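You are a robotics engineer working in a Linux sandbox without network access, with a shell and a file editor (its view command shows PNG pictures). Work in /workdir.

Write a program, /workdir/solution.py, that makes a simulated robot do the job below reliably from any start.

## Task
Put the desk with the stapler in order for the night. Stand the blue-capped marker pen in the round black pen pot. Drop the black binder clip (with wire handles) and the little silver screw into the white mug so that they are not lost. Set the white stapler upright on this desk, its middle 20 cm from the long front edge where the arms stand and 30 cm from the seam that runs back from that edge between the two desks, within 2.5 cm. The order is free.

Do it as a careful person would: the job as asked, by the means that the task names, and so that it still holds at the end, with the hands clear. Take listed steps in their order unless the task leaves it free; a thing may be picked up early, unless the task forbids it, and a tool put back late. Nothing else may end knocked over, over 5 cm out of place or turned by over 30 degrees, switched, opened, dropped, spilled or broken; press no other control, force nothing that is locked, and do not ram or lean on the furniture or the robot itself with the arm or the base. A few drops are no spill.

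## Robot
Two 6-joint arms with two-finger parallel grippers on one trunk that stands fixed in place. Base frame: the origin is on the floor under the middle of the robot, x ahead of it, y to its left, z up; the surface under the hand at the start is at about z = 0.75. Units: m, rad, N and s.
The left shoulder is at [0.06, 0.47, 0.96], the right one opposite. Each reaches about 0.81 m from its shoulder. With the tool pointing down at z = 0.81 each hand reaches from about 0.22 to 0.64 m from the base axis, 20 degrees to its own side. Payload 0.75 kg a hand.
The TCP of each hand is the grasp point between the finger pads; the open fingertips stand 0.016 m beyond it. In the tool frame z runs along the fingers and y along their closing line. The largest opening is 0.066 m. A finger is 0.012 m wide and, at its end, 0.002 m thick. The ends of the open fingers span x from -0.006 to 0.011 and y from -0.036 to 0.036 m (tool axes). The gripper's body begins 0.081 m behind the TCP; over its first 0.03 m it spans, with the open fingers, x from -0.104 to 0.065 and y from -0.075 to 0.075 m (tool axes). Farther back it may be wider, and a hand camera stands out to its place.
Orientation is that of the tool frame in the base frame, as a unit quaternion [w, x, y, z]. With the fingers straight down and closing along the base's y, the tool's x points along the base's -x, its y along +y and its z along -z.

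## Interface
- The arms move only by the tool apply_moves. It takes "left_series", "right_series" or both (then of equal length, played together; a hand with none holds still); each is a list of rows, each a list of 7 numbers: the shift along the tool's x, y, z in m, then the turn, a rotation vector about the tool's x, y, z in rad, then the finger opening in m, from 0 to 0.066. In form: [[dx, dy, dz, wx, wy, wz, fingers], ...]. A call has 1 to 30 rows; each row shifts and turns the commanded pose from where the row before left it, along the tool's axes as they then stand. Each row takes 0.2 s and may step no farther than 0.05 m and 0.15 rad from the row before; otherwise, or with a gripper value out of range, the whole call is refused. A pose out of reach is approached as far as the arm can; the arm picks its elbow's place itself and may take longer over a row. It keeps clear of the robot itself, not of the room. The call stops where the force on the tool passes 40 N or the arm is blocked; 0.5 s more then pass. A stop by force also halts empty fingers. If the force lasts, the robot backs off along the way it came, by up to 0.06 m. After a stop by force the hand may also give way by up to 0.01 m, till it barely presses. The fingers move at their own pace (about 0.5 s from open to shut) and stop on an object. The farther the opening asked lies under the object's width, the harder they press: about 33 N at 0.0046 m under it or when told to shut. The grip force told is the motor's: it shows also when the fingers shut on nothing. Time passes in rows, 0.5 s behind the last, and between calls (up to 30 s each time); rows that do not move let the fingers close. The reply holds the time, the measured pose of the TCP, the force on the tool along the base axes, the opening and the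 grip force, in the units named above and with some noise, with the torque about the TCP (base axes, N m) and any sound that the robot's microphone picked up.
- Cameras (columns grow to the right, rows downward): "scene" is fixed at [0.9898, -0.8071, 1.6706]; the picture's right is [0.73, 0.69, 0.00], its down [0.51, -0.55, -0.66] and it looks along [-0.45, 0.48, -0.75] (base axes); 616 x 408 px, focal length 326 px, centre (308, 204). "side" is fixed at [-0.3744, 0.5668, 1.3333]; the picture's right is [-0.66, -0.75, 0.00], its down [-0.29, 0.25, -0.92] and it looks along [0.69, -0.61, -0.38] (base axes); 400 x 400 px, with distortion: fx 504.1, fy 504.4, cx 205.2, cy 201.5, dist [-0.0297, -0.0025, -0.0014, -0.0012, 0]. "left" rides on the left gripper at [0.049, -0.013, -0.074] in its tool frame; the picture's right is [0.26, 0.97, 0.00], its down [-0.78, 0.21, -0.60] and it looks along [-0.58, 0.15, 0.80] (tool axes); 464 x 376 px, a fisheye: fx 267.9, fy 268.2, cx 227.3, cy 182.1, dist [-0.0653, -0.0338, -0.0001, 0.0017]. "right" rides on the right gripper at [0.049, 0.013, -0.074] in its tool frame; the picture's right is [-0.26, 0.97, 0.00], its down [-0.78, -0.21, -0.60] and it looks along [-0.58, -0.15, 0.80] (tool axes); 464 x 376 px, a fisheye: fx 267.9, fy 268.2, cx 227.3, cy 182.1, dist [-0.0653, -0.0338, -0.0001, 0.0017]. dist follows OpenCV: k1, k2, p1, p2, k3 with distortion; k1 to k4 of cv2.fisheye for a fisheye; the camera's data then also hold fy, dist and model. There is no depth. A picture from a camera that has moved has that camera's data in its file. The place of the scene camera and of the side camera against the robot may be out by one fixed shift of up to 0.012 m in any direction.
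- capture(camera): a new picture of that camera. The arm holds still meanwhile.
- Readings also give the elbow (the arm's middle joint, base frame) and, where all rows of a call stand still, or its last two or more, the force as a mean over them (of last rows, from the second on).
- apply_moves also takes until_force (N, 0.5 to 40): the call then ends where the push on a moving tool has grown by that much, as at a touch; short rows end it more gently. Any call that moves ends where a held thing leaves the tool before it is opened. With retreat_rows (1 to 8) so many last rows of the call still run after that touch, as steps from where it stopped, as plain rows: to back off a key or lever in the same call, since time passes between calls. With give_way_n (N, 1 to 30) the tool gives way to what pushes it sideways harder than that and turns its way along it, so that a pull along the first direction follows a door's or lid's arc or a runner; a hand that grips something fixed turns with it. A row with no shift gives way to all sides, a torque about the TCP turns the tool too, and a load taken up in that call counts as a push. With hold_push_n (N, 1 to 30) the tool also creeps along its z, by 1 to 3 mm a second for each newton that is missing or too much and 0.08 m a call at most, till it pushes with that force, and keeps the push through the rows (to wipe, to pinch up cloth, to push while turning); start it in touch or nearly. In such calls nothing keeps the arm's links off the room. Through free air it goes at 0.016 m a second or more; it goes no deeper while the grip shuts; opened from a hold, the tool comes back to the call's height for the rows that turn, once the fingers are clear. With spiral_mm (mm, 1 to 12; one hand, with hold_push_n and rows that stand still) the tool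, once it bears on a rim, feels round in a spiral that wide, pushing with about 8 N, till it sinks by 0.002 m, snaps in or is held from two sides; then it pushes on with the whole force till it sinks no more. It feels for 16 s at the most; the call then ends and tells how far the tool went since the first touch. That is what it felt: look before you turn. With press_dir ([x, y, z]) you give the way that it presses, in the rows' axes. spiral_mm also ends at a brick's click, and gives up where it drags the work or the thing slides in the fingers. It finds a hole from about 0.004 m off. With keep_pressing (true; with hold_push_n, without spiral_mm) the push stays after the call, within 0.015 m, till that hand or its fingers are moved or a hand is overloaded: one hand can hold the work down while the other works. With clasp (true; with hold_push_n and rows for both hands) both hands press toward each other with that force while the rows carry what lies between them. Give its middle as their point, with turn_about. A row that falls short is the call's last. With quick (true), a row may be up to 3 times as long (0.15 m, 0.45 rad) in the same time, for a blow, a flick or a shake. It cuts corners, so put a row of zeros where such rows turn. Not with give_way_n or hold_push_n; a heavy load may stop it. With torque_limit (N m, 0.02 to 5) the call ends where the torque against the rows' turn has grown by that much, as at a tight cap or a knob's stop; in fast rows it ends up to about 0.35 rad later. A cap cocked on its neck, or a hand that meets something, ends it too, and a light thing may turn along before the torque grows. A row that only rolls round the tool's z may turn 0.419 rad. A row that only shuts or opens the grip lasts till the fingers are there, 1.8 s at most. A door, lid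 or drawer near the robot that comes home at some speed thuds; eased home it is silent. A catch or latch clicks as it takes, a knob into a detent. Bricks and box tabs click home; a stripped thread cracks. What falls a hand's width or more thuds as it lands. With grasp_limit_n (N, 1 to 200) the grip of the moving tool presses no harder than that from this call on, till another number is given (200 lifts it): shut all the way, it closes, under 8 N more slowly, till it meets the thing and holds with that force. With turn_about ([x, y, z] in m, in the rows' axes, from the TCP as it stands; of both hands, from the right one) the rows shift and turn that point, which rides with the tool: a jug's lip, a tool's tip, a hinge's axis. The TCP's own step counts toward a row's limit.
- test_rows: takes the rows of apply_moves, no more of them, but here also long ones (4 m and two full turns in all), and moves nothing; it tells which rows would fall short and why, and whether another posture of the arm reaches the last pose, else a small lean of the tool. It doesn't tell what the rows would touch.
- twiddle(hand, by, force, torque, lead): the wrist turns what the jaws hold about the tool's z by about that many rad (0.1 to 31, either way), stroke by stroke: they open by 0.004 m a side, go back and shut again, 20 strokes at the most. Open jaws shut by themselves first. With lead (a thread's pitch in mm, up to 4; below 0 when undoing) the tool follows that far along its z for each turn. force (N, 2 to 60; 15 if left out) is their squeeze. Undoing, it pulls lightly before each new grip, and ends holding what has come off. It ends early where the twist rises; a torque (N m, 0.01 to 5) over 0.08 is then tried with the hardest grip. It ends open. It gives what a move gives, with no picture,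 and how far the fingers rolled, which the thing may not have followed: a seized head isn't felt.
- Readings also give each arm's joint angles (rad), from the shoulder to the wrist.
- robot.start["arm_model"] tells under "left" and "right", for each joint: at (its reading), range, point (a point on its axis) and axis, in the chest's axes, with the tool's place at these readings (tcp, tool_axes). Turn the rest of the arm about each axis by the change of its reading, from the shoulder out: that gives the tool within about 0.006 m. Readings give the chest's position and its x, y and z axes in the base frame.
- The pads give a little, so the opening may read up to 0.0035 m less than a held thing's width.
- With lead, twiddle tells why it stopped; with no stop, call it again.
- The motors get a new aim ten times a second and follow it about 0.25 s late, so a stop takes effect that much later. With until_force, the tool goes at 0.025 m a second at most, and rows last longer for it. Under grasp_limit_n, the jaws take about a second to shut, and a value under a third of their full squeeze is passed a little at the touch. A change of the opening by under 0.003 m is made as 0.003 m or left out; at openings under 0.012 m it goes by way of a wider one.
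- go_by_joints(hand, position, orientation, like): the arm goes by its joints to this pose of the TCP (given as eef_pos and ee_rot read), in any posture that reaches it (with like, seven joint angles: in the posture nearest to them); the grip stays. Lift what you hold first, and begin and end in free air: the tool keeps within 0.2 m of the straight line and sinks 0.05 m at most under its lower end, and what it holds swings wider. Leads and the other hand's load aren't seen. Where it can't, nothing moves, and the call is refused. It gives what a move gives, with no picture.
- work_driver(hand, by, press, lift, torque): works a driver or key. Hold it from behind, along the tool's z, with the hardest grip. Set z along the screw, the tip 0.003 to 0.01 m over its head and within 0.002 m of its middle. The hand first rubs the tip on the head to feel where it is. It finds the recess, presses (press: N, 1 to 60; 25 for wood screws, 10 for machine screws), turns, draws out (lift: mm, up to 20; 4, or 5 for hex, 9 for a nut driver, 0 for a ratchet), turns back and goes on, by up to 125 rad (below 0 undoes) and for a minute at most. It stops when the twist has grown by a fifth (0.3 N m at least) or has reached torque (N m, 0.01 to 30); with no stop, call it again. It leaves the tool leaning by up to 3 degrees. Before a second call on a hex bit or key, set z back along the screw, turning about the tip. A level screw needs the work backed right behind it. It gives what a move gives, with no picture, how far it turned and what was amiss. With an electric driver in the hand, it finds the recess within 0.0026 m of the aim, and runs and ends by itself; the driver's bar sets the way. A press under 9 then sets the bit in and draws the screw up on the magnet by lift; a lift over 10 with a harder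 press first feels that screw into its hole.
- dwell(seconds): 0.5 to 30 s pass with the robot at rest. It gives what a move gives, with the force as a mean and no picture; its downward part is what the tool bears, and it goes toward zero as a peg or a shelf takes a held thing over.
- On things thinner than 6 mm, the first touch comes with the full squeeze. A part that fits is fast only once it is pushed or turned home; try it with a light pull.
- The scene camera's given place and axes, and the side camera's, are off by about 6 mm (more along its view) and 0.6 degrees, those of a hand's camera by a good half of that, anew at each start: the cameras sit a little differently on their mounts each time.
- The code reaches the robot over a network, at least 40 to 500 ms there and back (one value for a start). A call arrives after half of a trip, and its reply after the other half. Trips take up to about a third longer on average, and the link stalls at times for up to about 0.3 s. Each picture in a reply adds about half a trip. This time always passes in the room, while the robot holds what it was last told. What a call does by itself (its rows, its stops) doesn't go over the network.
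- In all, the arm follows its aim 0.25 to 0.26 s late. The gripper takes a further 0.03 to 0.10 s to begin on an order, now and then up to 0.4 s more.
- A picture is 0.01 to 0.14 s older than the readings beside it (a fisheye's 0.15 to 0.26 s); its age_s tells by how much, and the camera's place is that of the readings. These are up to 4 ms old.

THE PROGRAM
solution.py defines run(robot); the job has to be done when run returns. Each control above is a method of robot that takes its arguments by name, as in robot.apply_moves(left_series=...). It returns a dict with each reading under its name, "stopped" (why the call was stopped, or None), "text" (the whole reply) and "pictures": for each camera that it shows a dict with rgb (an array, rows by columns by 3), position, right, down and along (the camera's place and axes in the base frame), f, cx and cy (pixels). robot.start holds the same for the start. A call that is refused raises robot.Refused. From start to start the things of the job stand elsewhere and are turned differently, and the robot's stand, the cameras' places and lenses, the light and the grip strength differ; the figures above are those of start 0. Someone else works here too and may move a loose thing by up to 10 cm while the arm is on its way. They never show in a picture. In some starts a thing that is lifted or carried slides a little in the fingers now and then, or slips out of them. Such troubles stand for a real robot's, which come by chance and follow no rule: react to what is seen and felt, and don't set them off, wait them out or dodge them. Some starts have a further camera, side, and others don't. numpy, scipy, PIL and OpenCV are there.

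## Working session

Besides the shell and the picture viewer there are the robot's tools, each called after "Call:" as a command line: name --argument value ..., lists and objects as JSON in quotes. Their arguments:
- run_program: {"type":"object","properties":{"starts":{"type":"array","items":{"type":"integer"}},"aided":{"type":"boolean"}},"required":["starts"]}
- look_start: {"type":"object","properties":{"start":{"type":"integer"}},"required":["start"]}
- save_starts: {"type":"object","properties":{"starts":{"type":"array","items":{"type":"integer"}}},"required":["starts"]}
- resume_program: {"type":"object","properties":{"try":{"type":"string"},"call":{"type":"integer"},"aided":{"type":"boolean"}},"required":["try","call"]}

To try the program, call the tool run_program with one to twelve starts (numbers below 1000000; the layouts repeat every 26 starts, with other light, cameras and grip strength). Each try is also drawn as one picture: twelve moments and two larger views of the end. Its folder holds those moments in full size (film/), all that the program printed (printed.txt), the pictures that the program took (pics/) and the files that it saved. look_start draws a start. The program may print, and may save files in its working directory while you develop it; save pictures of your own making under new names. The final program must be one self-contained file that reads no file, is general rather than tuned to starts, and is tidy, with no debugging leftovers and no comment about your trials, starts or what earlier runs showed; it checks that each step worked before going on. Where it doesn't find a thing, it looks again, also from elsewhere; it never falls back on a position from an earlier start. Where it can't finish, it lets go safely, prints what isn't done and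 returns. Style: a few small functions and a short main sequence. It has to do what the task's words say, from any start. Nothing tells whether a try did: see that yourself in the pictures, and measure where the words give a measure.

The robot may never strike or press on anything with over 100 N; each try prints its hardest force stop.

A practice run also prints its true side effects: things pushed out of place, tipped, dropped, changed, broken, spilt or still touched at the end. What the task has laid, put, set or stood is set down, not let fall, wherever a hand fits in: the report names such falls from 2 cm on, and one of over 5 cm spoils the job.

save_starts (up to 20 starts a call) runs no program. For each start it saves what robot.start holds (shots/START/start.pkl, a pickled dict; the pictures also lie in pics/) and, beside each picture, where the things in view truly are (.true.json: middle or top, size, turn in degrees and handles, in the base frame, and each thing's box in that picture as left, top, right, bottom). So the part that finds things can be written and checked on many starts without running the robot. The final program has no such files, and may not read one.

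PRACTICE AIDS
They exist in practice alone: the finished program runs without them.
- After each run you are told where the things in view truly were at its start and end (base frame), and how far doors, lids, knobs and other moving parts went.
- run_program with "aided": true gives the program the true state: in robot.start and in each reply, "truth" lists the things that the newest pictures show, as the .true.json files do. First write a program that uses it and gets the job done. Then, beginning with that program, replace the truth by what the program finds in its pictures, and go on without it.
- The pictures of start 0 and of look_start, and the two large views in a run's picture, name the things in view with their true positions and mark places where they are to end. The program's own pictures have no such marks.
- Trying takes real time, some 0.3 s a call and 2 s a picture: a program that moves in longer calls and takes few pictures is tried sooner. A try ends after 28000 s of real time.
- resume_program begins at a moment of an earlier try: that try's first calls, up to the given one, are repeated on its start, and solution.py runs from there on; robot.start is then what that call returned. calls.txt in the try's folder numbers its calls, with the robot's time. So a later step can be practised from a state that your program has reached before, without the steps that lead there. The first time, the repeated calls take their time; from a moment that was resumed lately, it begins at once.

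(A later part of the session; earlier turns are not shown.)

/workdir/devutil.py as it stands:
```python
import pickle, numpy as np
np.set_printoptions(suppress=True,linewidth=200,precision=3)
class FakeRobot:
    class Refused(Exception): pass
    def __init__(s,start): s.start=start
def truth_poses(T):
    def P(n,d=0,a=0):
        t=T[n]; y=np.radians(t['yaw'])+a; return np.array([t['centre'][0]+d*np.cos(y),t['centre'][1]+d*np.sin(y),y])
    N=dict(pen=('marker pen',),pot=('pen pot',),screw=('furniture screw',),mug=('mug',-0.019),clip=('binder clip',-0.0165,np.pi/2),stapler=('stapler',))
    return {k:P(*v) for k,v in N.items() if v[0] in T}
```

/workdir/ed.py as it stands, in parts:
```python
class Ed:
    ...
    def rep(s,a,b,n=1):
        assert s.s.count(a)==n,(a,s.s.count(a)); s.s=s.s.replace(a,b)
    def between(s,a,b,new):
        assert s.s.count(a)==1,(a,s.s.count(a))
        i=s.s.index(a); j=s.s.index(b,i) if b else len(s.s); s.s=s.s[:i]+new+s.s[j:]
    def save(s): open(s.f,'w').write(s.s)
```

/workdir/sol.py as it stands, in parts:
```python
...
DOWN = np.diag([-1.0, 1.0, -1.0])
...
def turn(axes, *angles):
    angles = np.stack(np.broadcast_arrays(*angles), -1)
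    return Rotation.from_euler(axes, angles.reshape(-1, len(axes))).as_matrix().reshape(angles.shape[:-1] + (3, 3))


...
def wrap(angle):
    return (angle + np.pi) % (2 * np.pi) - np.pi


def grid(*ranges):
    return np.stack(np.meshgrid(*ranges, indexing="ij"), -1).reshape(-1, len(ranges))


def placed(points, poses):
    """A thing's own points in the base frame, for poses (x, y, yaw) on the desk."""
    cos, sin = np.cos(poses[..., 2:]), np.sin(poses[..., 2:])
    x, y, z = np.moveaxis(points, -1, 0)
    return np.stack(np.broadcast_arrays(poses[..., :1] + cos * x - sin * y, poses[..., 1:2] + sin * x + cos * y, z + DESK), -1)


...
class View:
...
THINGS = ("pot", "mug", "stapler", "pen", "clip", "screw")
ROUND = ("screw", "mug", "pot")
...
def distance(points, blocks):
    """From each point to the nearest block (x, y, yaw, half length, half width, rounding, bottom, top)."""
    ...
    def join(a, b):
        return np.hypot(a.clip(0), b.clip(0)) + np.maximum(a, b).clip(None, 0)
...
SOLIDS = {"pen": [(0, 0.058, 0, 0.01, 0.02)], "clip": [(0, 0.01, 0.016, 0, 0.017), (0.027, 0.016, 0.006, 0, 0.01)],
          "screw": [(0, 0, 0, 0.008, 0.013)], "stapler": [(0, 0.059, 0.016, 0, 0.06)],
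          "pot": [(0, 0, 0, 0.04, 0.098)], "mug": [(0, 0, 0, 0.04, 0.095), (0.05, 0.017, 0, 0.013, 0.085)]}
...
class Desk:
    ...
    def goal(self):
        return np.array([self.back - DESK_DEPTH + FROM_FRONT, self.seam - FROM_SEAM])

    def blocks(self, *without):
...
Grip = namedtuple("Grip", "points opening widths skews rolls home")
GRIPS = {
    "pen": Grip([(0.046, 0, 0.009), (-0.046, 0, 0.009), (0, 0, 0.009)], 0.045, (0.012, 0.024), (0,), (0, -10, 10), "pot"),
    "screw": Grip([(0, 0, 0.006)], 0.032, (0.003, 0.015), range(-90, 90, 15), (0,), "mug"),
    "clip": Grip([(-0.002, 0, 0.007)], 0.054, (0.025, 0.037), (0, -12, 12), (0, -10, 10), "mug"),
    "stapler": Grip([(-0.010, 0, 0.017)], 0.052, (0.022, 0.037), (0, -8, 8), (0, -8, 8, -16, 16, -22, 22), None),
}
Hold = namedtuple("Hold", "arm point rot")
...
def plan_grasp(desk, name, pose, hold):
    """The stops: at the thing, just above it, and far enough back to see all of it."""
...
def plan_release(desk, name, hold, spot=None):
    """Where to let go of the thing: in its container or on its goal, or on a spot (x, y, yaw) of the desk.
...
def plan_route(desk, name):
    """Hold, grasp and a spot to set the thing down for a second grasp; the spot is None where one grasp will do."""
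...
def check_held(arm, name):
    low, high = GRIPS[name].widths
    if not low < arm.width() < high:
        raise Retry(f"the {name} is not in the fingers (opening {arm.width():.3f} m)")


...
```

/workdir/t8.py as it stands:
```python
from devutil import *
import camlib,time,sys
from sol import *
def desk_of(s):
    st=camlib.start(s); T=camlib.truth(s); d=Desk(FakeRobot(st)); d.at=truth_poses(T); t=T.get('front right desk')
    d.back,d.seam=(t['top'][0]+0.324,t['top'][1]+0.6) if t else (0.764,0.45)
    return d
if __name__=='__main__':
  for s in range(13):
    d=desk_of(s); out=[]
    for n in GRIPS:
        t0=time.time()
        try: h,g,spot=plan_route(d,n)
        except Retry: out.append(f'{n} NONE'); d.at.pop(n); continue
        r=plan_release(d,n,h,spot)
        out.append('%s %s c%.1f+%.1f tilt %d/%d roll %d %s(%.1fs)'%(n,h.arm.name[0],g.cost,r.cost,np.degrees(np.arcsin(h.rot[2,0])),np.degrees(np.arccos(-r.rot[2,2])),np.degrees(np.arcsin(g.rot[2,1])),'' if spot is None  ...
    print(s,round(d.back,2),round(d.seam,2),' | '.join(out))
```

```bash
cd /workdir && cat > t42.py <<'E'
from t8 import *
A={}
for s in range(13):
    d=desk_of(s)
    print(s,round(d.back,3),round(d.seam,2),' '.join('%s(%.0f,%.0f,%.0f)'%(n,(p[0]-d.back+0.614)*1e3,(d.seam-p[1])*1e3,np.degrees(wrap(p[2]))) for n,p in d.at.items()))
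E
python t42.py; time python t8.py | cut -c1-220
```

```text
0 0.714 0.4 pen(249,449,-33) pot(280,664,-50) screw(212,294,-69) mug(247,176,99) clip(354,478,-99) stapler(486,324,-80)
1 0.764 0.45 pen(111,610,-126) pot(329,598,90) screw(254,249,-28) mug(407,168,-12) clip(298,310,-35) stapler(467,358,-81)
2 0.814 0.45 pen(88,458,173) pot(271,495,-115) screw(140,233,18) mug(261,89,43) clip(398,355,-70) stapler(467,257,-81)
3 0.764 0.5 pen(212,442,169) pot(297,607,172) screw(170,232,13) mug(248,76,-76) clip(326,450,-40) stapler(471,293,-81)
4 0.764 0.5 pen(121,399,-8) pot(445,524,-159) screw(101,103,-142) mug(332,49,-31) clip(316,470,-121) stapler(473,330,-81)
5 0.764 0.45 pen(93,554,-44) pot(413,626,20) screw(227,282,-53) mug(414,60,80) clip(245,420,53) stapler(470,352,-81)
6 0.714 0.45 pen(176,550,-10) pot(346,681,-78) screw(96,73,-132) mug(351,139,119) clip(302,341,-115) stapler(472,315,-81)
7 0.764 0.5 pen(190,539,-101) pot(457,522,107) screw(87,105,32) mug(209,125,11) clip(307,309,-67) stapler(467,307,-81)
8 0.764 0.45 pen(204,456,-15) pot(330,604,59) screw(129,280,-12) mug(243,147,-84) clip(402,359,-71) stapler(486,324,-80)
9 0.814 0.45 pen(160,588,-86) pot(357,474,-68) screw(204,141,62) mug(361,46,163) clip(276,469,-175) stapler(472,340,-81)
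10 0.714 0.45 pen(144,365,108) pot(255,547,-71) screw(255,115,-67) mug(370,215,171) clip(470,364,-167) stapler(470,212,-81)
11 0.764 0.45 pen(111,583,-44) pot(494,509,114) screw(91,58,-69) mug(350,206,63) clip(298,380,-29) stapler(474,293,-81)
12 0.764 0.45 pen(77,390,-107) pot(332,600,-21) screw(275,267,-53) mug(382,63,120) clip(287,357,19) stapler(474,377,-81)
0 0.71 0.4 pen r c0.3+1.8 tilt -24/65 roll 0 (0.3s) | screw l c0.1+0.0 tilt 0/0 roll 0 (0.2s) | clip l c1.8+0.2 tilt 32/1 roll 0 (0.1s) | stapler l c2.5+0.2 tilt 32/31 roll 0 (0.0s)
1 0.76 0.45 pen l c1.2+2.3 tilt -32/57 roll 0 (0.2s) | screw l c0.1+0.1 tilt 0/0 roll 0 (0.2s) | clip l c0.1+0.1 tilt 0/0 roll 0 (0.1s) | stapler l c2.6+0.1 tilt -32/31 roll 0 (0.0s)
2 0.81 0.45 pen r c0.6+2.8 tilt -8/81 roll 0 (0.1s) | screw l c0.1+0.1 tilt 0/0 roll 0 (0.2s) | clip l c1.1+0.2 tilt 32/1 roll 0 (0.1s) | stapler l c2.1+0.1 tilt 32/31 roll -8 (0.0s)
3 0.76 0.5 pen l c0.4+1.9 tilt -24/65 roll 0 (0.2s) | screw l c0.1+0.1 tilt 0/0 roll 0 (0.2s) | clip l c0.6+0.1 tilt -8/8 roll 0 (0.1s) | stapler l c1.4+0.1 tilt 24/23 roll 0 (0.0s)
4 0.76 0.5 pen l c0.4+2.2 tilt -24/65 roll 0 (0.1s) | screw l c0.3+0.1 tilt 16/0 roll 0 (0.2s) | clip l c1.3+0.1 tilt 8/8 roll -9 (0.2s) | stapler l c1.8+0.1 tilt 24/23 roll 0 (0.0s)
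5 0.76 0.45 pen r c0.8+1.4 tilt -40/49 roll 0 (0.1s) | screw l c0.1+0.1 tilt 0/0 roll 0 (0.2s) | clip l c0.1+0.1 tilt 8/8 roll 0 (0.2s) | stapler l c2.0+0.1 tilt 32/31 roll 0 (0.0s)
6 0.71 0.45 pen r c0.5+1.6 tilt -32/57 roll 0 (0.2s) | screw l c2.6+0.3 tilt 40/9 roll 0 (0.1s) | clip l c0.1+0.1 tilt 0/0 roll 0 (0.2s) | stapler l c1.2+0.1 tilt 24/23 roll 0 (0.0s)
7 0.76 0.5 pen l c0.3+2.2 tilt -24/65 roll 0 (0.1s) | screw l c1.2+0.1 tilt -8/8 roll 0 (0.1s) | clip l c0.1+0.1 tilt 0/0 roll 0 (0.2s) | stapler l c1.2+0.1 tilt 24/23 roll 0 (0.1s)
8 0.76 0.45 pen r c0.2+2.2 tilt -16/73 roll 0 (0.2s) | screw l c0.1+0.1 tilt 0/0 roll 0 (0.3s) | clip l c0.5+0.2 tilt 24/8 roll 0 (0.1s) | stapler l c2.9+0.1 tilt 32/31 roll 0 (0.0s)
9 0.81 0.45 pen r c0.6+1.6 tilt -32/57 roll 0 (0.2s) | screw l c0.1+0.1 tilt 0/0 roll 0 (0.2s) | clip l c1.8+0.2 tilt 32/1 roll 0 (0.1s) | stapler l c3.6+0.1 tilt 32/31 roll -22 (0.0s)
10 0.71 0.45 pen r c1.4+1.6 tilt -32/58 roll 0 (0.2s) | screw l c0.1+0.1 tilt 0/0 roll 0 (0.2s) | clip l c1.1+0.2 tilt 24/8 roll 0 (0.1s) | stapler l c1.3+0.1 tilt 32/31 roll 0 (0.1s)
11 0.76 0.45 pen r c0.4+2.0 tilt -24/65 roll 0 (0.1s) | screw l c0.5+0.2 tilt 24/8 roll 0 (0.2s) | clip l c0.3+0.1 tilt -8/8 roll 0 (0.1s) | stapler l c1.9+0.0 tilt 24/23 roll 0 (0.0s)
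12 0.76 0.45 pen l c2.2+2.4 tilt -24/65 roll -10 (0.1s) | screw l c0.1+0.1 tilt 0/0 roll 0 (0.2s) | clip l c0.1+0.1 tilt 0/0 roll 0 (0.2s) | stapler l c2.6+0.1 tilt 32/31 roll -8 (0.0s)
real	0m7.560s
user	0m6.965s
sys	0m0.782s
```

```bash
cd /workdir && cat > t43.py <<'E'
from t8 import *
import sol, collections
R=dict(pen=((70,260),(340,630)),pot=((245,505),(460,700)),screw=((80,285),(50,305)),mug=((200,425),(40,225)),clip=((235,475),(295,490)),stapler=((465,490),(205,385)))
def outline(n,p):
    pts=[]
    for x,l,w,r,h in SOLIDS[n]:
        for a in np.linspace(-l,l,7):
            for b in (-w,0,w):
                for t in np.arange(8)*np.pi/4: pts.append([x+a+r*np.cos(t),b+r*np.sin(t),0.005])
    return placed(np.array(pts),p)
def layout(seed):
    g=np.random.default_rng(seed); d=desk_of(0)
    d.back,d.seam=[(0.714,0.4),(0.764,0.45),(0.814,0.45),(0.764,0.5),(0.714,0.45),(0.764,0.4),(0.814,0.5),(0.764,0.45)][g.integers(8)]
    d.at={}
    for n in ('stapler','mug','pot','clip','screw','pen'):
        while True:
            (a,b),(c,e)=R[n]; p=np.array([d.back-0.614+g.uniform(a,b)/1e3,d.seam-g.uniform(c,e)/1e3,np.radians(-81) if n=='stapler' else g.uniform(-np.pi,np.pi)])
            others=d.blocks(n,'pen')[5:]
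            if n in('mug','pot') and np.linalg.norm(p[:2]-d.goal())<0.12: continue
            if not others or distance(outline(n,p),others).min()>0.03: break
        d.at[n]=p
    return d,g
if __name__=='__main__':
  cnt=collections.Counter()
  for seed in range(int(sys.argv[1]),int(sys.argv[2])):
    d,g=layout(seed); moved=None
    if seed%2:
        moved=THINGS[g.integers(6)]
        for _ in range(50):
            a=g.uniform(0,6.28); r=g.uniform(0.04,0.1); p=d.at[moved]+[r*np.cos(a),r*np.sin(a),g.uniform(-.25,.25)]
            o=outline(moved,p)
            if distance(o,d.blocks(moved,'pen')).min()>0.015 and o[:,0].min()>max(0.19,d.back-0.6): d.at[moved]=p; break
    todo=list(GRIPS)
    for k in range(2):
      for n in list(todo):
        try:
            h,gr,spot=plan_route(d,n); cnt[n,'two' if spot is not None else 'ok']+=1; todo.remove(n); d.at.pop(n)
        except Retry: pass
    for n in todo: cnt[n,'NONE']+=1; print(seed,n,'moved',moved,d.back,d.seam,{k:v.round(3).tolist() for k,v in d.at.items()},flush=True)
  print(sorted(cnt.items()))
E
export OMP_NUM_THREADS=1 OPENBLAS_NUM_THREADS=1; (python t43.py 0 200 > v/a.txt &  python t43.py 200 400 > v/b.txt; wait); cat v/a.txt v/b.txt | cut -c1-230
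```

```text
2 clip moved None 0.814 0.5 {'mug': [0.421, 0.349, 1.436], 'pot': [0.494, 0.027, -1.414], 'clip': [0.593, 0.095, -2.199]}
18 clip moved None 0.764 0.45 {'mug': [0.495, 0.303, -0.155], 'pot': [0.427, -0.085, 1.484], 'clip': [0.603, -0.018, 2.817]}
21 clip moved clip 0.814 0.45 {'mug': [0.42, 0.293, 3.021], 'pot': [0.555, -0.037, 2.879], 'clip': [0.56, 0.061, 0.831]}
23 screw moved clip 0.714 0.4 {'mug': [0.326, 0.239, 2.221], 'pot': [0.397, -0.112, 1.361], 'screw': [0.193, 0.234, -1.248]}
26 clip moved None 0.814 0.5 {'mug': [0.543, 0.429, 0.341], 'pot': [0.491, -0.082, -0.993], 'clip': [0.666, 0.104, -1.87]}
31 pen moved screw 0.714 0.45 {'mug': [0.406, 0.285, -2.892], 'pot': [0.358, -0.052, 3.008], 'pen': [0.19, 0.027, -1.243]}
39 clip moved pen 0.764 0.45 {'mug': [0.419, 0.303, 1.83], 'pot': [0.434, -0.065, 2.767], 'clip': [0.545, 0.006, 1.001]}
47 screw moved clip 0.714 0.4 {'mug': [0.34, 0.221, 1.841], 'pot': [0.489, -0.257, 0.697], 'screw': [0.193, 0.209, -2.435]}
52 clip moved None 0.764 0.45 {'mug': [0.351, 0.308, 2.943], 'pot': [0.498, -0.014, -1.61], 'clip': [0.612, -0.02, -0.165]}
54 clip moved None 0.814 0.45 {'mug': [0.53, 0.394, -0.281], 'pot': [0.619, -0.041, 2.679], 'clip': [0.659, 0.062, 1.33]}
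56 stapler moved None 0.814 0.45 {'stapler': [0.665, 0.068, -1.414], 'mug': [0.563, 0.309, -1.661], 'pot': [0.603, -0.096, 0.559]}
59 clip moved pen 0.814 0.5 {'mug': [0.485, 0.426, -2.135], 'pot': [0.447, -0.193, -2.49], 'clip': [0.659, 0.122, 1.297]}
66 clip moved None 0.764 0.45 {'mug': [0.49, 0.323, 2.193], 'pot': [0.422, -0.115, -0.251], 'clip': [0.603, 0.001, 0.187]}
76 pen moved None 0.714 0.45 {'mug': [0.462, 0.396, -1.201], 'pot': [0.491, -0.242, -1.739], 'pen': [0.17, 0.101, -1.711]}
79 pen moved screw 0.714 0.4 {'mug': [0.308, 0.344, -2.352], 'pot': [0.469, -0.15, -2.492], 'screw': [0.202, 0.291, 2.89], 'pen': [0.181, -0.194, 2.122]}
79 screw moved screw 0.714 0.4 {'mug': [0.308, 0.344, -2.352], 'pot': [0.469, -0.15, -2.492], 'screw': [0.202, 0.291, 2.89], 'pen': [0.181, -0.194, 2.122]}
87 screw moved pen 0.714 0.45 {'mug': [0.408, 0.331, -1.957], 'pot': [0.485, -0.131, 1.451], 'screw': [0.19, 0.378, 2.411]}
94 screw moved None 0.714 0.4 {'mug': [0.31, 0.299, -1.495], 'pot': [0.492, -0.273, -1.222], 'screw': [0.215, 0.265, 0.734]}
97 clip moved clip 0.764 0.45 {'mug': [0.57, 0.377, 1.549], 'pot': [0.404, -0.022, -0.942], 'clip': [0.616, 0.019, -1.872]}
103 screw moved mug 0.714 0.45 {'mug': [0.402, 0.306, 1.019], 'pot': [0.459, -0.126, 1.508], 'screw': [0.188, 0.184, -0.81]}
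108 pen moved None 0.714 0.4 {'mug': [0.379, 0.316, -2.665], 'pot': [0.469, -0.275, -0.369], 'pen': [0.206, -0.04, -1.741]}
113 clip moved pot 0.814 0.45 {'mug': [0.537, 0.325, 3.134], 'pot': [0.531, -0.106, -2.617], 'clip': [0.605, 0.06, 0.716]}
129 screw moved stapler 0.714 0.45 {'mug': [0.501, 0.266, 1.838], 'pot': [0.582, -0.096, 2.624], 'screw': [0.19, 0.239, 2.731]}
131 clip moved pen 0.764 0.5 {'mug': [0.384, 0.445, 3.051], 'pot': [0.627, -0.099, 0.847], 'clip': [0.596, 0.052, 1.243]}
136 clip moved None 0.764 0.45 {'mug': [0.434, 0.255, 0.039], 'pot': [0.641, -0.061, -2.041], 'clip': [0.579, 0.053, -2.177]}
138 stapler moved None 0.764 0.4 {'stapler': [0.635, 0.094, -1.414], 'mug': [0.561, 0.2, 0.58], 'pot': [0.564, -0.101, -2.634]}
147 pen moved screw 0.714 0.4 {'mug': [0.424, 0.217, -1.365], 'pot': [0.371, -0.227, -0.625], 'pen': [0.179, -0.206, 1.165]}
159 clip moved clip 0.764 0.45 {'mug': [0.426, 0.391, -2.603], 'pot': [0.437, -0.12, -0.27], 'clip': [0.497, -0.062, 2.791]}
164 screw moved None 0.714 0.45 {'mug': [0.336, 0.378, 2.921], 'pot': [0.484, -0.018, -2.499], 'screw': [0.18, 0.182, 0.998]}
174 stapler moved None 0.814 0.45 {'stapler': [0.686, 0.079, -1.414], 'mug': [0.493, 0.389, 0.249], 'pot': [0.697, -0.225, 2.176]}
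183 clip moved screw 0.764 0.45 {'mug': [0.543, 0.343, -0.933], 'pot': [0.536, -0.231, -0.974], 'clip': [0.609, -0.027, 2.46]}
184 stapler moved None 0.814 0.45 {'stapler': [0.68, 0.087, -1.414], 'mug': [0.561, 0.262, -1.65], 'pot': [0.547, -0.104, -1.672]}
187 pen moved mug 0.714 0.45 {'mug': [0.372, 0.293, 0.549], 'pot': [0.523, -0.046, -0.034], 'pen': [0.185, -0.093, -2.075]}
190 stapler moved None 0.814 0.45 {'stapler': [0.667, 0.067, -1.414], 'mug': [0.547, 0.301, 2.446], 'pot': [0.605, -0.039, 1.538]}
193 clip moved pen 0.764 0.4 {'mug': [0.379, 0.348, 0.292], 'pot': [0.521, -0.176, 0.55], 'clip': [0.571, -0.068, 1.571]}
196 clip moved None 0.814 0.45 {'mug': [0.608, 0.389, -3.06], 'pot': [0.465, -0.098, -2.525], 'clip': [0.666, -0.026, 2.072]}
[(('clip', 'NONE'), 17), (('clip', 'ok'), 175), (('clip', 'two'), 8), (('pen', 'NONE'), 6), (('pen', 'ok'), 194), (('screw', 'NONE'), 8), (('screw', 'ok'), 192), (('stapler', 'NONE'), 5), (('stapler', 'ok'), 195)]
200 screw moved None 0.714 0.4 {'mug': [0.34, 0.254, 0.321], 'pot': [0.482, -0.15, -2.76], 'screw': [0.189, 0.118, 0.168]}
203 clip moved clip 0.814 0.45 {'mug': [0.452, 0.351, 2.275], 'pot': [0.606, -0.115, 1.348], 'clip': [0.632, 0.039, -2.266]}
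228 clip moved None 0.764 0.4 {'mug': [0.414, 0.221, -1.144], 'pot': [0.499, -0.291, -2.464], 'clip': [0.62, -0.008, -0.652]}
251 screw moved pen 0.714 0.4 {'mug': [0.384, 0.248, -1.566], 'pot': [0.395, -0.094, -0.291], 'screw': [0.181, 0.281, -2.325]}
258 screw moved None 0.714 0.45 {'mug': [0.326, 0.308, 2.395], 'pot': [0.501, -0.138, -0.775], 'screw': [0.182, 0.297, -2.727]}
273 clip moved mug 0.764 0.45 {'mug': [0.449, 0.23, 1.828], 'pot': [0.618, -0.113, 2.539], 'clip': [0.588, -0.028, 2.065]}
274 pen moved None 0.714 0.45 {'mug': [0.494, 0.305, 0.935], 'pot': [0.358, -0.181, -2.694], 'pen': [0.172, -0.136, 1.044]}
279 screw moved pot 0.714 0.45 {'mug': [0.34, 0.375, -1.142], 'pot': [0.457, 0.032, -1.248], 'screw': [0.182, 0.29, 1.061]}
290 clip moved None 0.814 0.45 {'mug': [0.429, 0.306, 0.158], 'pot': [0.478, -0.055, 2.316], 'clip': [0.588, -0.018, 2.947]}
294 screw moved None 0.714 0.4 {'mug': [0.373, 0.297, 0.596], 'pot': [0.543, -0.14, 1.913], 'screw': [0.186, 0.245, -2.091]}
301 clip moved stapler 0.764 0.45 {'mug': [0.372, 0.402, -3.053], 'pot': [0.546, -0.081, 0.211], 'clip': [0.622, 0.026, 1.621]}
313 clip moved pen 0.814 0.45 {'mug': [0.491, 0.297, -1.106], 'pot': [0.472, -0.175, -3.029], 'clip': [0.581, 0.004, -1.68]}
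322 screw moved None 0.714 0.4 {'mug': [0.359, 0.253, -1.956], 'pot': [0.402, -0.177, 0.977], 'screw': [0.185, 0.223, -0.349]}
327 clip moved pen 0.764 0.5 {'mug': [0.382, 0.317, -2.549], 'pot': [0.616, -0.12, 0.039], 'clip': [0.61, 0.039, 1.422]}
332 clip moved None 0.764 0.5 {'mug': [0.498, 0.409, -1.221], 'pot': [0.655, -0.009, -0.076], 'clip': [0.564, 0.048, -2.311]}
333 stapler moved screw 0.814 0.45 {'stapler': [0.686, 0.145, -1.414], 'mug': [0.581, 0.23, 0.75], 'pot': [0.649, -0.15, 2.003]}
335 stapler moved mug 0.764 0.45 {'stapler': [0.627, 0.202, -1.414], 'mug': [0.387, 0.205, -1.345], 'pot': [0.479, -0.11, -2.573]}
338 screw moved None 0.714 0.45 {'mug': [0.436, 0.25, -2.106], 'pot': [0.569, -0.026, 1.199], 'screw': [0.189, 0.274, -1.394]}
339 pen moved mug 0.714 0.4 {'mug': [0.415, 0.285, 0.661], 'pot': [0.408, -0.191, -0.307], 'pen': [0.217, -0.138, -1.56]}
343 screw moved clip 0.714 0.4 {'mug': [0.322, 0.303, -1.461], 'pot': [0.414, -0.1, -2.957], 'screw': [0.189, 0.321, 1.102]}
346 pen moved None 0.714 0.45 {'mug': [0.326, 0.353, -0.686], 'pot': [0.511, -0.236, 1.846], 'pen': [0.218, -0.058, -1.644]}
352 stapler moved None 0.814 0.45 {'stapler': [0.679, 0.105, -1.414], 'mug': [0.548, 0.237, -0.768], 'pot': [0.672, -0.166, -2.79]}
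356 pen moved None 0.714 0.4 {'mug': [0.361, 0.285, 1.828], 'pot': [0.533, -0.081, 1.614], 'pen': [0.187, 0.042, 1.859]}
357 clip moved mug 0.764 0.4 {'mug': [0.51, 0.355, -2.092], 'pot': [0.471, -0.105, -2.213], 'clip': [0.548, -0.01, -2.852]}
365 screw moved clip 0.714 0.4 {'mug': [0.346, 0.237, -2.729], 'pot': [0.53, -0.086, 2.386], 'screw': [0.189, 0.166, 2.174]}
368 clip moved None 0.764 0.45 {'mug': [0.468, 0.309, -2.012], 'pot': [0.583, -0.244, 1.304], 'clip': [0.616, -0.014, -2.908]}
376 clip moved None 0.814 0.45 {'mug': [0.424, 0.282, 0.151], 'pot': [0.496, -0.032, 0.496], 'clip': [0.643, -0.013, -0.356]}
383 stapler moved pot 0.814 0.45 {'stapler': [0.685, 0.096, -1.414], 'mug': [0.574, 0.346, -2.573], 'pot': [0.56, -0.041, -0.117]}
385 stapler moved mug 0.764 0.45 {'stapler': [0.63, 0.214, -1.414], 'mug': [0.41, 0.223, -2.535], 'pot': [0.436, -0.118, -1.428]}
392 clip moved None 0.764 0.45 {'mug': [0.393, 0.3, -2.511], 'pot': [0.557, -0.202, -1.436], 'clip': [0.603, -0.036, -1.278]}
[(('clip', 'NONE'), 12), (('clip', 'ok'), 178), (('clip', 'two'), 10), (('pen', 'NONE'), 4), (('pen', 'ok'), 195), (('pen', 'two'), 1), (('screw', 'NONE'), 9), (('screw', 'ok'), 191), (('stapler', 'NONE'), 5), (('stapler', 'ok'), /workdir/sol.py:356: RuntimeWarning: invalid value encountered in arccos
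  bend = np.arccos(((reach + spare.clip(None, 0)) ** 2 - upper ** 2 - fore ** 2) / (2 * upper * fore))
```

```bash
cd /workdir && cat v/a.txt v/b.txt | grep -o '^[0-9]* [a-z]*' > v/fails.txt; cat > t44.py <<'E'
from t43 import *
import warnings; warnings.simplefilter('ignore')
def case(seed):
    d,g=layout(seed)
    if seed%2:
        moved=THINGS[g.integers(6)]
        for _ in range(50):
            a=g.uniform(0,6.28); r=g.uniform(0.04,0.1); p=d.at[moved]+[r*np.cos(a),r*np.sin(a),g.uniform(-.25,.25)]
            o=outline(moved,p)
            if distance(o,d.blocks(moved,'pen')).min()>0.015 and o[:,0].min()>max(0.19,d.back-0.6): d.at[moved]=p; break
    return d
F=[(int(a),b) for a,b in map(str.split,open('v/fails.txt'))]
if __name__=='__main__':
  for seed,n in F:
    d=case(seed)
    for k in GRIPS:
        if k!=n: d.at.pop(k)
    p=d.at[n]; res={}
    for label,grip,tilts in (('now',GRIPS[n],48),('tilt',GRIPS[n],64),('skew',GRIPS[n]._replace(skews=(*GRIPS[n].skews,-12,12,-24,24)),48),('roll',GRIPS[n]._replace(rolls=(*GRIPS[n].rolls,-10,10,-20,20,-28,28)),48)):
        old=GRIPS[n]; GRIPS[n]=grip; s=''
        for arm in d.arms:
            gs=rs=0
            for point,flip,tilt in itertools.product(grip.points,(0,np.pi),np.radians(np.arange(-tilts,tilts+1,8))):
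                h=Hold(arm,np.array(point),turn("ZY",flip,tilt)@DOWN)
                if plan_grasp(d,n,p,h): gs+=1; rs+=bool(plan_release(d,n,h))
            s+='%s%d/%d '%(arm.name[0],gs,rs)
        res[label]=s; GRIPS[n]=old
    print(seed,n,p.round(3),'r %.2f %.2f'%tuple(np.linalg.norm(p[:2]-a.shoulder[:2]) for a in d.arms),' | '.join(k+' '+v for k,v in res.items()))
E
export OMP_NUM_THREADS=1 OPENBLAS_NUM_THREADS=1; python t44.py | sort -k2,2 -s
```

```text
2 clip [ 0.593  0.095 -2.199] r 0.65 0.78 now l0/0 r0/0  | tilt l0/0 r0/0  | skew l0/0 r0/0  | roll l10/10 r0/0 
18 clip [ 0.603 -0.018  2.817] r 0.73 0.71 now l0/0 r0/0  | tilt l0/0 r0/0  | skew l0/0 r0/0  | roll l2/2 r0/0 
21 clip [0.56  0.061 0.831] r 0.65 0.73 now l0/0 r0/0  | tilt l0/0 r0/0  | skew l4/4 r0/0  | roll l18/18 r0/0 
26 clip [ 0.666  0.104 -1.87 ] r 0.71 0.83 now l0/0 r0/0  | tilt l0/0 r0/0  | skew l0/0 r0/0  | roll l0/0 r0/0 
39 clip [0.545 0.006 1.001] r 0.67 0.68 now l0/0 r0/0  | tilt l0/0 r0/0  | skew l2/2 r0/0  | roll l12/12 r0/0 
52 clip [ 0.612 -0.02  -0.165] r 0.74 0.71 now l0/0 r0/0  | tilt l0/0 r0/0  | skew l0/0 r0/0  | roll l0/0 r0/0 
54 clip [0.659 0.062 1.33 ] r 0.72 0.80 now l0/0 r0/0  | tilt l0/0 r0/0  | skew l0/0 r0/0  | roll l0/0 r0/0 
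59 clip [0.659 0.122 1.297] r 0.69 0.84 now l0/0 r0/0  | tilt l0/0 r0/0  | skew l0/0 r0/0  | roll l8/8 r0/0 
66 clip [0.603 0.001 0.187] r 0.72 0.72 now l0/0 r0/0  | tilt l0/0 r0/0  | skew l1/1 r0/0  | roll l6/6 r0/0 
97 clip [ 0.616  0.019 -1.872] r 0.72 0.74 now l0/0 r0/0  | tilt l0/0 r0/0  | skew l0/0 r0/0  | roll l0/0 r0/0 
113 clip [0.605 0.06  0.716] r 0.68 0.76 now l0/0 r0/0  | tilt l0/0 r0/0  | skew l0/0 r0/0  | roll l15/15 r0/0 
131 clip [0.596 0.052 1.243] r 0.68 0.75 now l0/0 r0/0  | tilt l0/0 r0/0  | skew l4/4 r0/0  | roll l15/15 r0/0 
136 clip [ 0.579  0.053 -2.177] r 0.67 0.74 now l0/0 r0/0  | tilt l0/0 r0/0  | skew l0/0 r0/0  | roll l20/20 r0/0 
159 clip [ 0.497 -0.062  2.791] r 0.69 0.60 now l0/0 r0/0  | tilt l0/0 r0/0  | skew l0/0 r0/0  | roll l4/4 r0/0 
183 clip [ 0.609 -0.027  2.46 ] r 0.74 0.71 now l0/0 r0/0  | tilt l0/0 r0/0  | skew l0/0 r0/0  | roll l0/0 r0/0 
193 clip [ 0.571 -0.068  1.571] r 0.74 0.65 now l0/0 r0/0  | tilt l0/0 r0/0  | skew l0/0 r0/0  | roll l0/0 r0/0 
196 clip [ 0.666 -0.026  2.072] r 0.78 0.75 now l0/0 r0/0  | tilt l0/0 r0/0  | skew l0/0 r0/0  | roll l0/0 r0/0 
203 clip [ 0.632  0.039 -2.266] r 0.72 0.77 now l0/0 r0/0  | tilt l0/0 r0/0  | skew l0/0 r0/0  | roll l0/0 r0/0 
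228 clip [ 0.62  -0.008 -0.652] r 0.74 0.73 now l0/0 r0/0  | tilt l0/0 r0/0  | skew l0/0 r0/0  | roll l0/0 r0/0 
273 clip [ 0.588 -0.028  2.065] r 0.73 0.69 now l0/0 r0/0  | tilt l1/1 r0/0  | skew l0/0 r0/0  | roll l1/1 r0/0 
290 clip [ 0.588 -0.018  2.947] r 0.72 0.69 now l0/0 r0/0  | tilt l0/0 r0/0  | skew l0/0 r0/0  | roll l1/1 r0/0 
301 clip [0.622 0.026 1.621] r 0.72 0.75 now l0/0 r0/0  | tilt l0/0 r0/0  | skew l1/1 r0/0  | roll l6/6 r0/0 
313 clip [ 0.581  0.004 -1.68 ] r 0.70 0.70 now l0/0 r0/0  | tilt l0/0 r0/0  | skew l4/4 r0/0  | roll l9/9 r1/0 
327 clip [0.61  0.039 1.422] r 0.70 0.75 now l0/0 r0/0  | tilt l0/0 r0/0  | skew l3/3 r0/0  | roll l9/9 r0/0 
332 clip [ 0.564  0.048 -2.311] r 0.66 0.72 now l0/0 r0/0  | tilt l0/0 r1/0  | skew l1/1 r0/0  | roll l23/23 r2/0 
357 clip [ 0.548 -0.01  -2.852] r 0.69 0.67 now l0/0 r0/0  | tilt l0/0 r0/0  | skew l0/0 r0/0  | roll l11/11 r0/0 
368 clip [ 0.616 -0.014 -2.908] r 0.74 0.72 now l0/0 r0/0  | tilt l0/0 r1/0  | skew l0/0 r1/0  | roll l0/0 r5/0 
376 clip [ 0.643 -0.013 -0.356] r 0.76 0.74 now l0/0 r0/0  | tilt l0/0 r0/0  | skew l0/0 r0/0  | roll l0/0 r0/0 
392 clip [ 0.603 -0.036 -1.278] r 0.74 0.70 now l0/0 r0/0  | tilt l0/0 r0/0  | skew l0/0 r0/0  | roll l0/0 r1/0 
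31 pen [ 0.19   0.027 -1.243] r 0.46 0.51 now l0/0 r0/0  | tilt l0/0 r0/0  | skew l0/0 r0/0  | roll l0/0 r0/0 
76 pen [ 0.17   0.101 -1.711] r 0.39 0.58 now l0/0 r0/0  | tilt l0/0 r0/0  | skew l0/0 r0/0  | roll l0/0 r0/0 
79 pen [ 0.181 -0.194  2.122] r 0.68 0.30 now l0/0 r0/0  | tilt l0/0 r0/0  | skew l0/0 r2/2  | roll l0/0 r0/0 
108 pen [ 0.206 -0.04  -1.741] r 0.53 0.45 now l0/0 r0/0  | tilt l0/0 r0/0  | skew l3/0 r0/0  | roll l0/0 r0/0 
147 pen [ 0.179 -0.206  1.165] r 0.69 0.29 now l0/0 r0/0  | tilt l0/0 r0/0  | skew l0/0 r0/0  | roll l0/0 r0/0 
187 pen [ 0.185 -0.093 -2.075] r 0.58 0.40 now l0/0 r0/0  | tilt l0/0 r0/0  | skew l4/4 r2/2  | roll l0/0 r0/0 
274 pen [ 0.172 -0.136  1.044] r 0.62 0.35 now l0/0 r0/0  | tilt l0/0 r0/0  | skew l0/0 r0/0  | roll l0/0 r0/0 
339 pen [ 0.217 -0.138 -1.56 ] r 0.63 0.37 now l0/0 r0/0  | tilt l0/0 r0/0  | skew l0/0 r0/0  | roll l16/9 r58/24 
346 pen [ 0.218 -0.058 -1.644] r 0.55 0.44 now l0/0 r0/0  | tilt l0/0 r0/0  | skew l17/0 r4/1  | roll l26/0 r31/7 
356 pen [0.187 0.042 1.859] r 0.45 0.53 now l0/0 r0/0  | tilt l0/0 r0/0  | skew l0/0 r0/0  | roll l0/0 r0/0 
23 screw [ 0.193  0.234 -1.248] r 0.27 0.72 now l0/0 r0/0  | tilt l0/0 r0/0  | skew l0/0 r0/0  | roll l0/0 r0/0 
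47 screw [ 0.193  0.209 -2.435] r 0.29 0.69 now l0/0 r0/0  | tilt l0/0 r0/0  | skew l0/0 r0/0  | roll l1/1 r0/0 
79 screw [0.202 0.291 2.89 ] r 0.23 0.77 now l0/0 r0/0  | tilt l0/0 r0/0  | skew l0/0 r0/0  | roll l1/1 r0/0 
87 screw [0.19  0.378 2.411] r 0.16 0.86 now l0/0 r0/0  | tilt l0/0 r0/0  | skew l0/0 r0/0  | roll l1/1 r0/0 
94 screw [0.215 0.265 0.734] r 0.26 0.75 now l0/0 r0/0  | tilt l0/0 r0/0  | skew l0/0 r0/0  | roll l10/10 r0/0 
103 screw [ 0.188  0.184 -0.81 ] r 0.31 0.67 now l0/0 r0/0  | tilt l0/0 r0/0  | skew l0/0 r0/0  | roll l0/0 r0/0 
129 screw [0.19  0.239 2.731] r 0.27 0.72 now l0/0 r0/0  | tilt l1/1 r0/0  | skew l1/1 r0/0  | roll l0/0 r0/0 
164 screw [0.18  0.182 0.998] r 0.31 0.66 now l0/0 r0/0  | tilt l0/0 r0/0  | skew l0/0 r0/0  | roll l0/0 r0/0 
200 screw [0.189 0.118 0.168] r 0.37 0.60 now l0/0 r0/0  | tilt l1/1 r0/0  | skew l0/0 r0/0  | roll l0/0 r0/0 
251 screw [ 0.181  0.281 -2.325] r 0.22 0.76 now l0/0 r0/0  | tilt l0/0 r0/0  | skew l0/0 r0/0  | roll l0/0 r0/0 
258 screw [ 0.182  0.297 -2.727] r 0.21 0.78 now l0/0 r0/0  | tilt l0/0 r0/0  | skew l0/0 r0/0  | roll l0/0 r0/0 
279 screw [0.182 0.29  1.061] r 0.22 0.77 now l0/0 r0/0  | tilt l0/0 r0/0  | skew l0/0 r0/0  | roll l0/0 r0/0 
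294 screw [ 0.186  0.245 -2.091] r 0.26 0.73 now l0/0 r0/0  | tilt l0/0 r0/0  | skew l0/0 r0/0  | roll l0/0 r0/0 
322 screw [ 0.185  0.223 -0.349] r 0.28 0.70 now l0/0 r0/0  | tilt l0/0 r0/0  | skew l0/0 r0/0  | roll l0/0 r0/0 
338 screw [ 0.189  0.274 -1.394] r 0.23 0.75 now l0/0 r0/0  | tilt l0/0 r0/0  | skew l0/0 r0/0  | roll l0/0 r0/0 
343 screw [0.189 0.321 1.102] r 0.20 0.80 now l0/0 r0/0  | tilt l0/0 r0/0  | skew l0/0 r0/0  | roll l0/0 r0/0 
365 screw [0.189 0.166 2.174] r 0.33 0.65 now l0/0 r0/0  | tilt l0/0 r0/0  | skew l0/0 r0/0  | roll l0/0 r0/0 
56 stapler [ 0.665  0.068 -1.414] r 0.73 0.81 now l0/0 r0/0  | tilt l0/0 r0/0  | skew l3/3 r0/0  | roll l2/2 r0/0 
138 stapler [ 0.635  0.094 -1.414] r 0.69 0.81 now l0/0 r0/0  | tilt l0/0 r0/0  | skew l0/0 r0/0  | roll l0/0 r0/0 
174 stapler [ 0.686  0.079 -1.414] r 0.74 0.83 now l0/0 r0/0  | tilt l0/0 r0/0  | skew l0/0 r0/0  | roll l0/0 r0/0 
184 stapler [ 0.68   0.087 -1.414] r 0.73 0.83 now l0/0 r0/0  | tilt l0/0 r0/0  | skew l1/1 r0/0  | roll l1/1 r0/0 
190 stapler [ 0.667  0.067 -1.414] r 0.73 0.81 now l0/0 r0/0  | tilt l0/0 r0/0  | skew l3/3 r0/0  | roll l2/2 r0/0 
333 stapler [ 0.686  0.145 -1.414] r 0.71 0.88 now l0/0 r0/0  | tilt l0/0 r0/0  | skew l0/0 r0/0  | roll l0/0 r0/0 
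335 stapler [ 0.627  0.202 -1.414] r 0.63 0.88 now l18/0 r0/0  | tilt l19/0 r0/0  | skew l21/0 r0/0  | roll l19/0 r0/0 
352 stapler [ 0.679  0.105 -1.414] r 0.72 0.84 now l0/0 r0/0  | tilt l0/0 r0/0  | skew l0/0 r0/0  | roll l1/1 r0/0 
383 stapler [ 0.685  0.096 -1.414] r 0.73 0.84 now l0/0 r0/0  | tilt l0/0 r0/0  | skew l4/4 r0/0  | roll l2/2 r0/0 
385 stapler [ 0.63   0.214 -1.414] r 0.62 0.89 now l18/0 r0/0  | tilt l19/0 r0/0  | skew l21/0 r0/0  | roll l19/0 r0/0 
```

```bash
cd /workdir && cp sol.py sol_v5.py && cat ed.py && cat > e5.py <<'E'
from ed import Ed
e=Ed()
e.rep('''(2 * upper * fore))
        waist''','''(2 * upper * fore))
        waist''')
e.rep('''        bend = np.arccos(((reach + spare.clip(None, 0)) ** 2 - upper ** 2 - fore ** 2) / (2 * upper * fore))''',
'''        bend = np.arccos(np.clip(((reach + spare.clip(None, 0)) ** 2 - upper ** 2 - fore ** 2) / (2 * upper * fore), -1, 1))''')
e.between('GRIPS = {','Hold = namedtuple','''GRIPS = {
    "pen": Grip([(0.046, 0, 0.009), (-0.046, 0, 0.009), (0, 0, 0.009)], 0.045, (0.012, 0.024), (0, 12, 24), (0, 10), "pot"),
    "screw": Grip([(0, 0, 0.006)], 0.032, (0.003, 0.015), range(0, 91, 15), (0, 10), "mug"),
    "clip": Grip([(-0.002, 0, 0.007)], 0.054, (0.025, 0.037), (0, 12, 24), (0, 10), "mug"),
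    "stapler": Grip([(-0.010, 0, 0.017)], 0.052, (0.022, 0.037), (0, 8, 16), (0, 8, 16, 22), None),
}
''')
e.rep('''    skews, rolls = np.radians(grid(grip.skews, grip.rolls)).T''','''    skews, rolls = np.radians(grid(*[np.union1d(angles, np.negative(angles)) for angles in (grip.skews, grip.rolls)])).T''')
e.rep('''    costs = 3 * abs(skews) * (name not in ROUND) + 6 * abs(rolls) + (1 - abs(hold.rot[2, 2])) * (5 if name in ROUND else 2.5)''',
'''    costs = (3 * abs(skews) + 8 * skews ** 2) * (name not in ROUND) + 6 * abs(rolls)
    costs += (1 - abs(hold.rot[2, 2])) * (5 if name in ROUND else 2.5)''')
e.rep('''            if len(arm.load):
                check_held(arm, name)''','''            if hold and len(arm.load):
                check_held(arm, name)''')
e.save()
E
python e5.py; grep -n "^Hold = \|^GRIPS" sol.py; export OMP_NUM_THREADS=1 OPENBLAS_NUM_THREADS=1; time python t8.py | cut -c1-220;  (python t43.py 0 200 > v/a.txt &  python t43.py 200 400 > v/b.txt; wait); tail -qn1 v/a.txt v/b.txt
```

```text
class Ed:
    def __init__(s,f='sol.py'): s.f=f; s.s=open(f).read()
    def rep(s,a,b,n=1):
        assert s.s.count(a)==n,(a,s.s.count(a)); s.s=s.s.replace(a,b)
    def between(s,a,b,new):
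        assert s.s.count(a)==1,(a,s.s.count(a))
        i=s.s.index(a); j=s.s.index(b,i) if b else len(s.s); s.s=s.s[:i]+new+s.s[j:]
    def save(s): open(s.f,'w').write(s.s)
633:GRIPS = {
639:Hold = namedtuple("Hold", "arm point rot")
0 0.71 0.4 pen r c0.3+1.8 tilt -24/65 roll 0 (0.3s) | screw l c0.1+0.0 tilt 0/0 roll 0 (0.3s) | clip l c2.1+0.1 tilt 24/8 roll -10 (0.1s) | stapler l c2.5+0.2 tilt 32/31 roll 0 (0.0s)
1 0.76 0.45 pen l c1.2+2.3 tilt -32/57 roll 0 (0.2s) | screw l c0.1+0.1 tilt 0/0 roll 0 (0.2s) | clip l c0.1+0.1 tilt 0/0 roll 0 (0.1s) | stapler l c2.8+0.1 tilt -32/31 roll 8 (0.0s)
2 0.81 0.45 pen r c0.6+2.8 tilt -8/81 roll 0 (0.2s) | screw l c0.1+0.1 tilt 0/0 roll 0 (0.2s) | clip l c1.1+0.2 tilt 32/1 roll 0 (0.1s) | stapler l c2.1+0.1 tilt 32/31 roll -8 (0.0s)
3 0.76 0.5 pen l c0.4+1.9 tilt -24/65 roll 0 (0.2s) | screw l c0.1+0.1 tilt 0/0 roll 0 (0.2s) | clip l c0.6+0.1 tilt -8/8 roll 0 (0.1s) | stapler l c1.4+0.1 tilt 24/23 roll 0 (0.0s)
4 0.76 0.5 pen l c0.4+2.2 tilt -24/65 roll 0 (0.1s) | screw l c0.3+0.1 tilt 16/0 roll 0 (0.2s) | clip l c1.3+0.1 tilt 8/8 roll -9 (0.2s) | stapler l c1.8+0.1 tilt 24/23 roll 0 (0.0s)
5 0.76 0.45 pen r c0.8+1.4 tilt -40/49 roll 0 (0.2s) | screw l c0.1+0.1 tilt 0/0 roll 0 (0.2s) | clip l c0.1+0.1 tilt 8/8 roll 0 (0.2s) | stapler l c2.0+0.1 tilt 32/31 roll -8 (0.0s)
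6 0.71 0.45 pen r c0.5+1.6 tilt -32/57 roll 0 (0.2s) | screw l c2.6+0.3 tilt 40/9 roll 0 (0.1s) | clip l c0.1+0.1 tilt 0/0 roll 0 (0.2s) | stapler l c1.2+0.1 tilt 24/23 roll 0 (0.0s)
7 0.76 0.5 pen l c0.3+2.2 tilt -24/65 roll 0 (0.2s) | screw l c1.2+0.1 tilt -8/8 roll 0 (0.2s) | clip l c0.1+0.1 tilt 0/0 roll 0 (0.2s) | stapler l c1.2+0.1 tilt 24/23 roll 0 (0.0s)
8 0.76 0.45 pen r c0.2+2.2 tilt -16/73 roll 0 (0.3s) | screw l c0.1+0.1 tilt 0/0 roll 0 (0.3s) | clip l c0.5+0.2 tilt 24/8 roll 0 (0.1s) | stapler l c3.0+0.1 tilt 32/31 roll -7 (0.0s)
9 0.81 0.45 pen r c0.6+1.6 tilt -32/57 roll 0 (0.2s) | screw l c0.1+0.1 tilt 0/0 roll 0 (0.2s) | clip l c1.8+0.2 tilt 32/1 roll 0 (0.1s) | stapler l c3.6+0.1 tilt 32/31 roll -22 (0.0s)
10 0.71 0.45 pen r c1.4+1.6 tilt -32/58 roll 0 (0.2s) | screw l c0.1+0.1 tilt 0/0 roll 0 (0.2s) | clip l c1.1+0.2 tilt 24/8 roll 0 (0.1s) | stapler l c1.3+0.1 tilt 32/31 roll 0 (0.1s)
11 0.76 0.45 pen r c0.4+2.0 tilt -24/65 roll 0 (0.1s) | screw l c0.5+0.2 tilt 24/8 roll 0 (0.2s) | clip l c0.3+0.1 tilt -8/8 roll 0 (0.1s) | stapler l c1.9+0.0 tilt 24/23 roll 0 (0.0s)
12 0.76 0.45 pen l c2.2+2.4 tilt -24/65 roll -10 (0.1s) | screw l c0.1+0.1 tilt 0/0 roll 0 (0.2s) | clip l c0.1+0.1 tilt 0/0 roll 0 (0.2s) | stapler l c2.7+0.1 tilt 24/23 roll -16 (0.0s)
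[(('clip', 'NONE'), 13), (('clip', 'ok'), 181), (('clip', 'two'), 6), (('pen', 'NONE'), 4), (('pen', 'ok'), 196), (('screw', 'NONE'), 7), (('screw', 'ok'), 193), (('stapler', 'NONE'), 3), (('stapler', 'ok'), 197)]
[(('clip', 'NONE'), 7), (('clip', 'ok'), 186), (('clip', 'two'), 7), (('pen', 'NONE'), 3), (('pen', 'ok'), 197), (('screw', 'NONE'), 9), (('screw', 'ok'), 191), (('stapler', 'NONE'), 4), (('stapler', 'ok'), 196)]
real	0m7.983s
user	0m7.157s
sys	0m0.781s
```

```bash
cd /workdir && python - <<'E'
from ed import Ed
e=Ed()
e.rep('''    costs = (3 * abs(skews) + 8 * skews ** 2) * (name not in ROUND) + 6 * abs(rolls)''','''    costs = np.interp(abs(skews), (0, 0.22, 0.42), (0, 0.66, 3)) * (name not in ROUND) + 6 * abs(rolls)''')
e.save()
E
cat v/a.txt v/b.txt | grep -o '^[0-9]* [a-z]*' > v/fails.txt; cat > t45.py <<'E'
from t44 import *
for seed,n in F:
    if n!='clip': continue
    d=case(seed)
    for k in GRIPS:
        if k!=n: d.at.pop(k)
    p=d.at[n]; s=''
    old=GRIPS[n]; GRIPS[n]=old._replace(opening=0.066,rolls=(0,),skews=(0,12))
    for arm in d.arms:
        gs=rs=0
        for flip,tilt in itertools.product((np.pi/2,-np.pi/2),np.radians(np.arange(-48,49,8))):
            h=Hold(arm,np.array([0.016,0,0.005]),turn("ZY",flip,tilt)@DOWN)
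            if plan_grasp(d,n,p,h): gs+=1; rs+=bool(plan_release(d,n,h))
        s+='%s%d/%d '%(arm.name[0],gs,rs)
    GRIPS[n]=old
    print(seed,n,p.round(3),'r %.2f %.2f'%tuple(np.linalg.norm(p[:2]-a.shoulder[:2]) for a in d.arms),s)
E
export OMP_NUM_THREADS=1 OPENBLAS_NUM_THREADS=1; python t45.py; python t8.py | grep -o 'clip.*' | cut -c1-120
```

```text
2 clip [ 0.593  0.095 -2.199] r 0.65 0.78 l0/0 r0/0 
18 clip [ 0.603 -0.018  2.817] r 0.73 0.71 l0/0 r3/0 
26 clip [ 0.666  0.104 -1.87 ] r 0.71 0.83 l1/1 r0/0 
52 clip [ 0.612 -0.02  -0.165] r 0.74 0.71 l0/0 r0/0 
54 clip [0.659 0.062 1.33 ] r 0.72 0.80 l0/0 r0/0 
59 clip [0.659 0.122 1.297] r 0.69 0.84 l5/5 r0/0 
97 clip [ 0.616  0.019 -1.872] r 0.72 0.74 l0/0 r0/0 
113 clip [0.605 0.06  0.716] r 0.68 0.76 l5/5 r0/0 
136 clip [ 0.579  0.053 -2.177] r 0.67 0.74 l7/7 r0/0 
159 clip [ 0.497 -0.062  2.791] r 0.69 0.60 l0/0 r0/0 
183 clip [ 0.609 -0.027  2.46 ] r 0.74 0.71 l0/0 r3/0 
193 clip [ 0.571 -0.068  1.571] r 0.74 0.65 l0/0 r1/0 
196 clip [ 0.666 -0.026  2.072] r 0.78 0.75 l0/0 r0/0 
203 clip [ 0.632  0.039 -2.266] r 0.72 0.77 l1/1 r0/0 
228 clip [ 0.62  -0.008 -0.652] r 0.74 0.73 l0/0 r0/0 
273 clip [ 0.588 -0.028  2.065] r 0.73 0.69 l0/0 r3/0 
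290 clip [ 0.588 -0.018  2.947] r 0.72 0.69 l0/0 r0/0 
357 clip [ 0.548 -0.01  -2.852] r 0.69 0.67 l5/5 r0/0 
376 clip [ 0.643 -0.013 -0.356] r 0.76 0.74 l0/0 r0/0 
392 clip [ 0.603 -0.036 -1.278] r 0.74 0.70 l0/0 r5/0 
clip l c1.8+0.2 tilt 32/1 roll 0 (0.1s) | stapler l c2.5+0.2 tilt 32/31 roll 0 (0.0s)
clip l c0.1+0.1 tilt 0/0 roll 0 (0.2s) | stapler l c2.6+0.1 tilt -32/31 roll 0 (0.0s)
clip l c1.1+0.2 tilt 32/1 roll 0 (0.1s) | stapler l c2.1+0.1 tilt 32/31 roll -8 (0.0s)
clip l c0.6+0.1 tilt -8/8 roll 0 (0.1s) | stapler l c1.4+0.1 tilt 24/23 roll 0 (0.1s)
clip l c1.3+0.1 tilt 8/8 roll -9 (0.2s) | stapler l c1.8+0.1 tilt 24/23 roll 0 (0.1s)
clip l c0.1+0.1 tilt 8/8 roll 0 (0.2s) | stapler l c2.0+0.1 tilt 32/31 roll 0 (0.0s)
clip l c0.1+0.1 tilt 0/0 roll 0 (0.3s) | stapler l c1.2+0.1 tilt 24/23 roll 0 (0.1s)
clip l c0.1+0.1 tilt 0/0 roll 0 (0.2s) | stapler l c1.2+0.1 tilt 24/23 roll 0 (0.1s)
clip l c0.5+0.2 tilt 24/8 roll 0 (0.1s) | stapler l c2.9+0.1 tilt 32/31 roll 0 (0.0s)
clip l c1.8+0.2 tilt 32/1 roll 0 (0.1s) | stapler l c3.6+0.1 tilt 32/31 roll -22 (0.0s)
clip l c1.1+0.2 tilt 24/8 roll 0 (0.1s) | stapler l c1.3+0.1 tilt 32/31 roll 0 (0.1s)
clip l c0.3+0.1 tilt -8/8 roll 0 (0.2s) | stapler l c1.9+0.0 tilt 24/23 roll 0 (0.1s)
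clip l c0.1+0.1 tilt 0/0 roll 0 (0.2s) | stapler l c2.6+0.1 tilt 32/31 roll -8 (0.0s)
```

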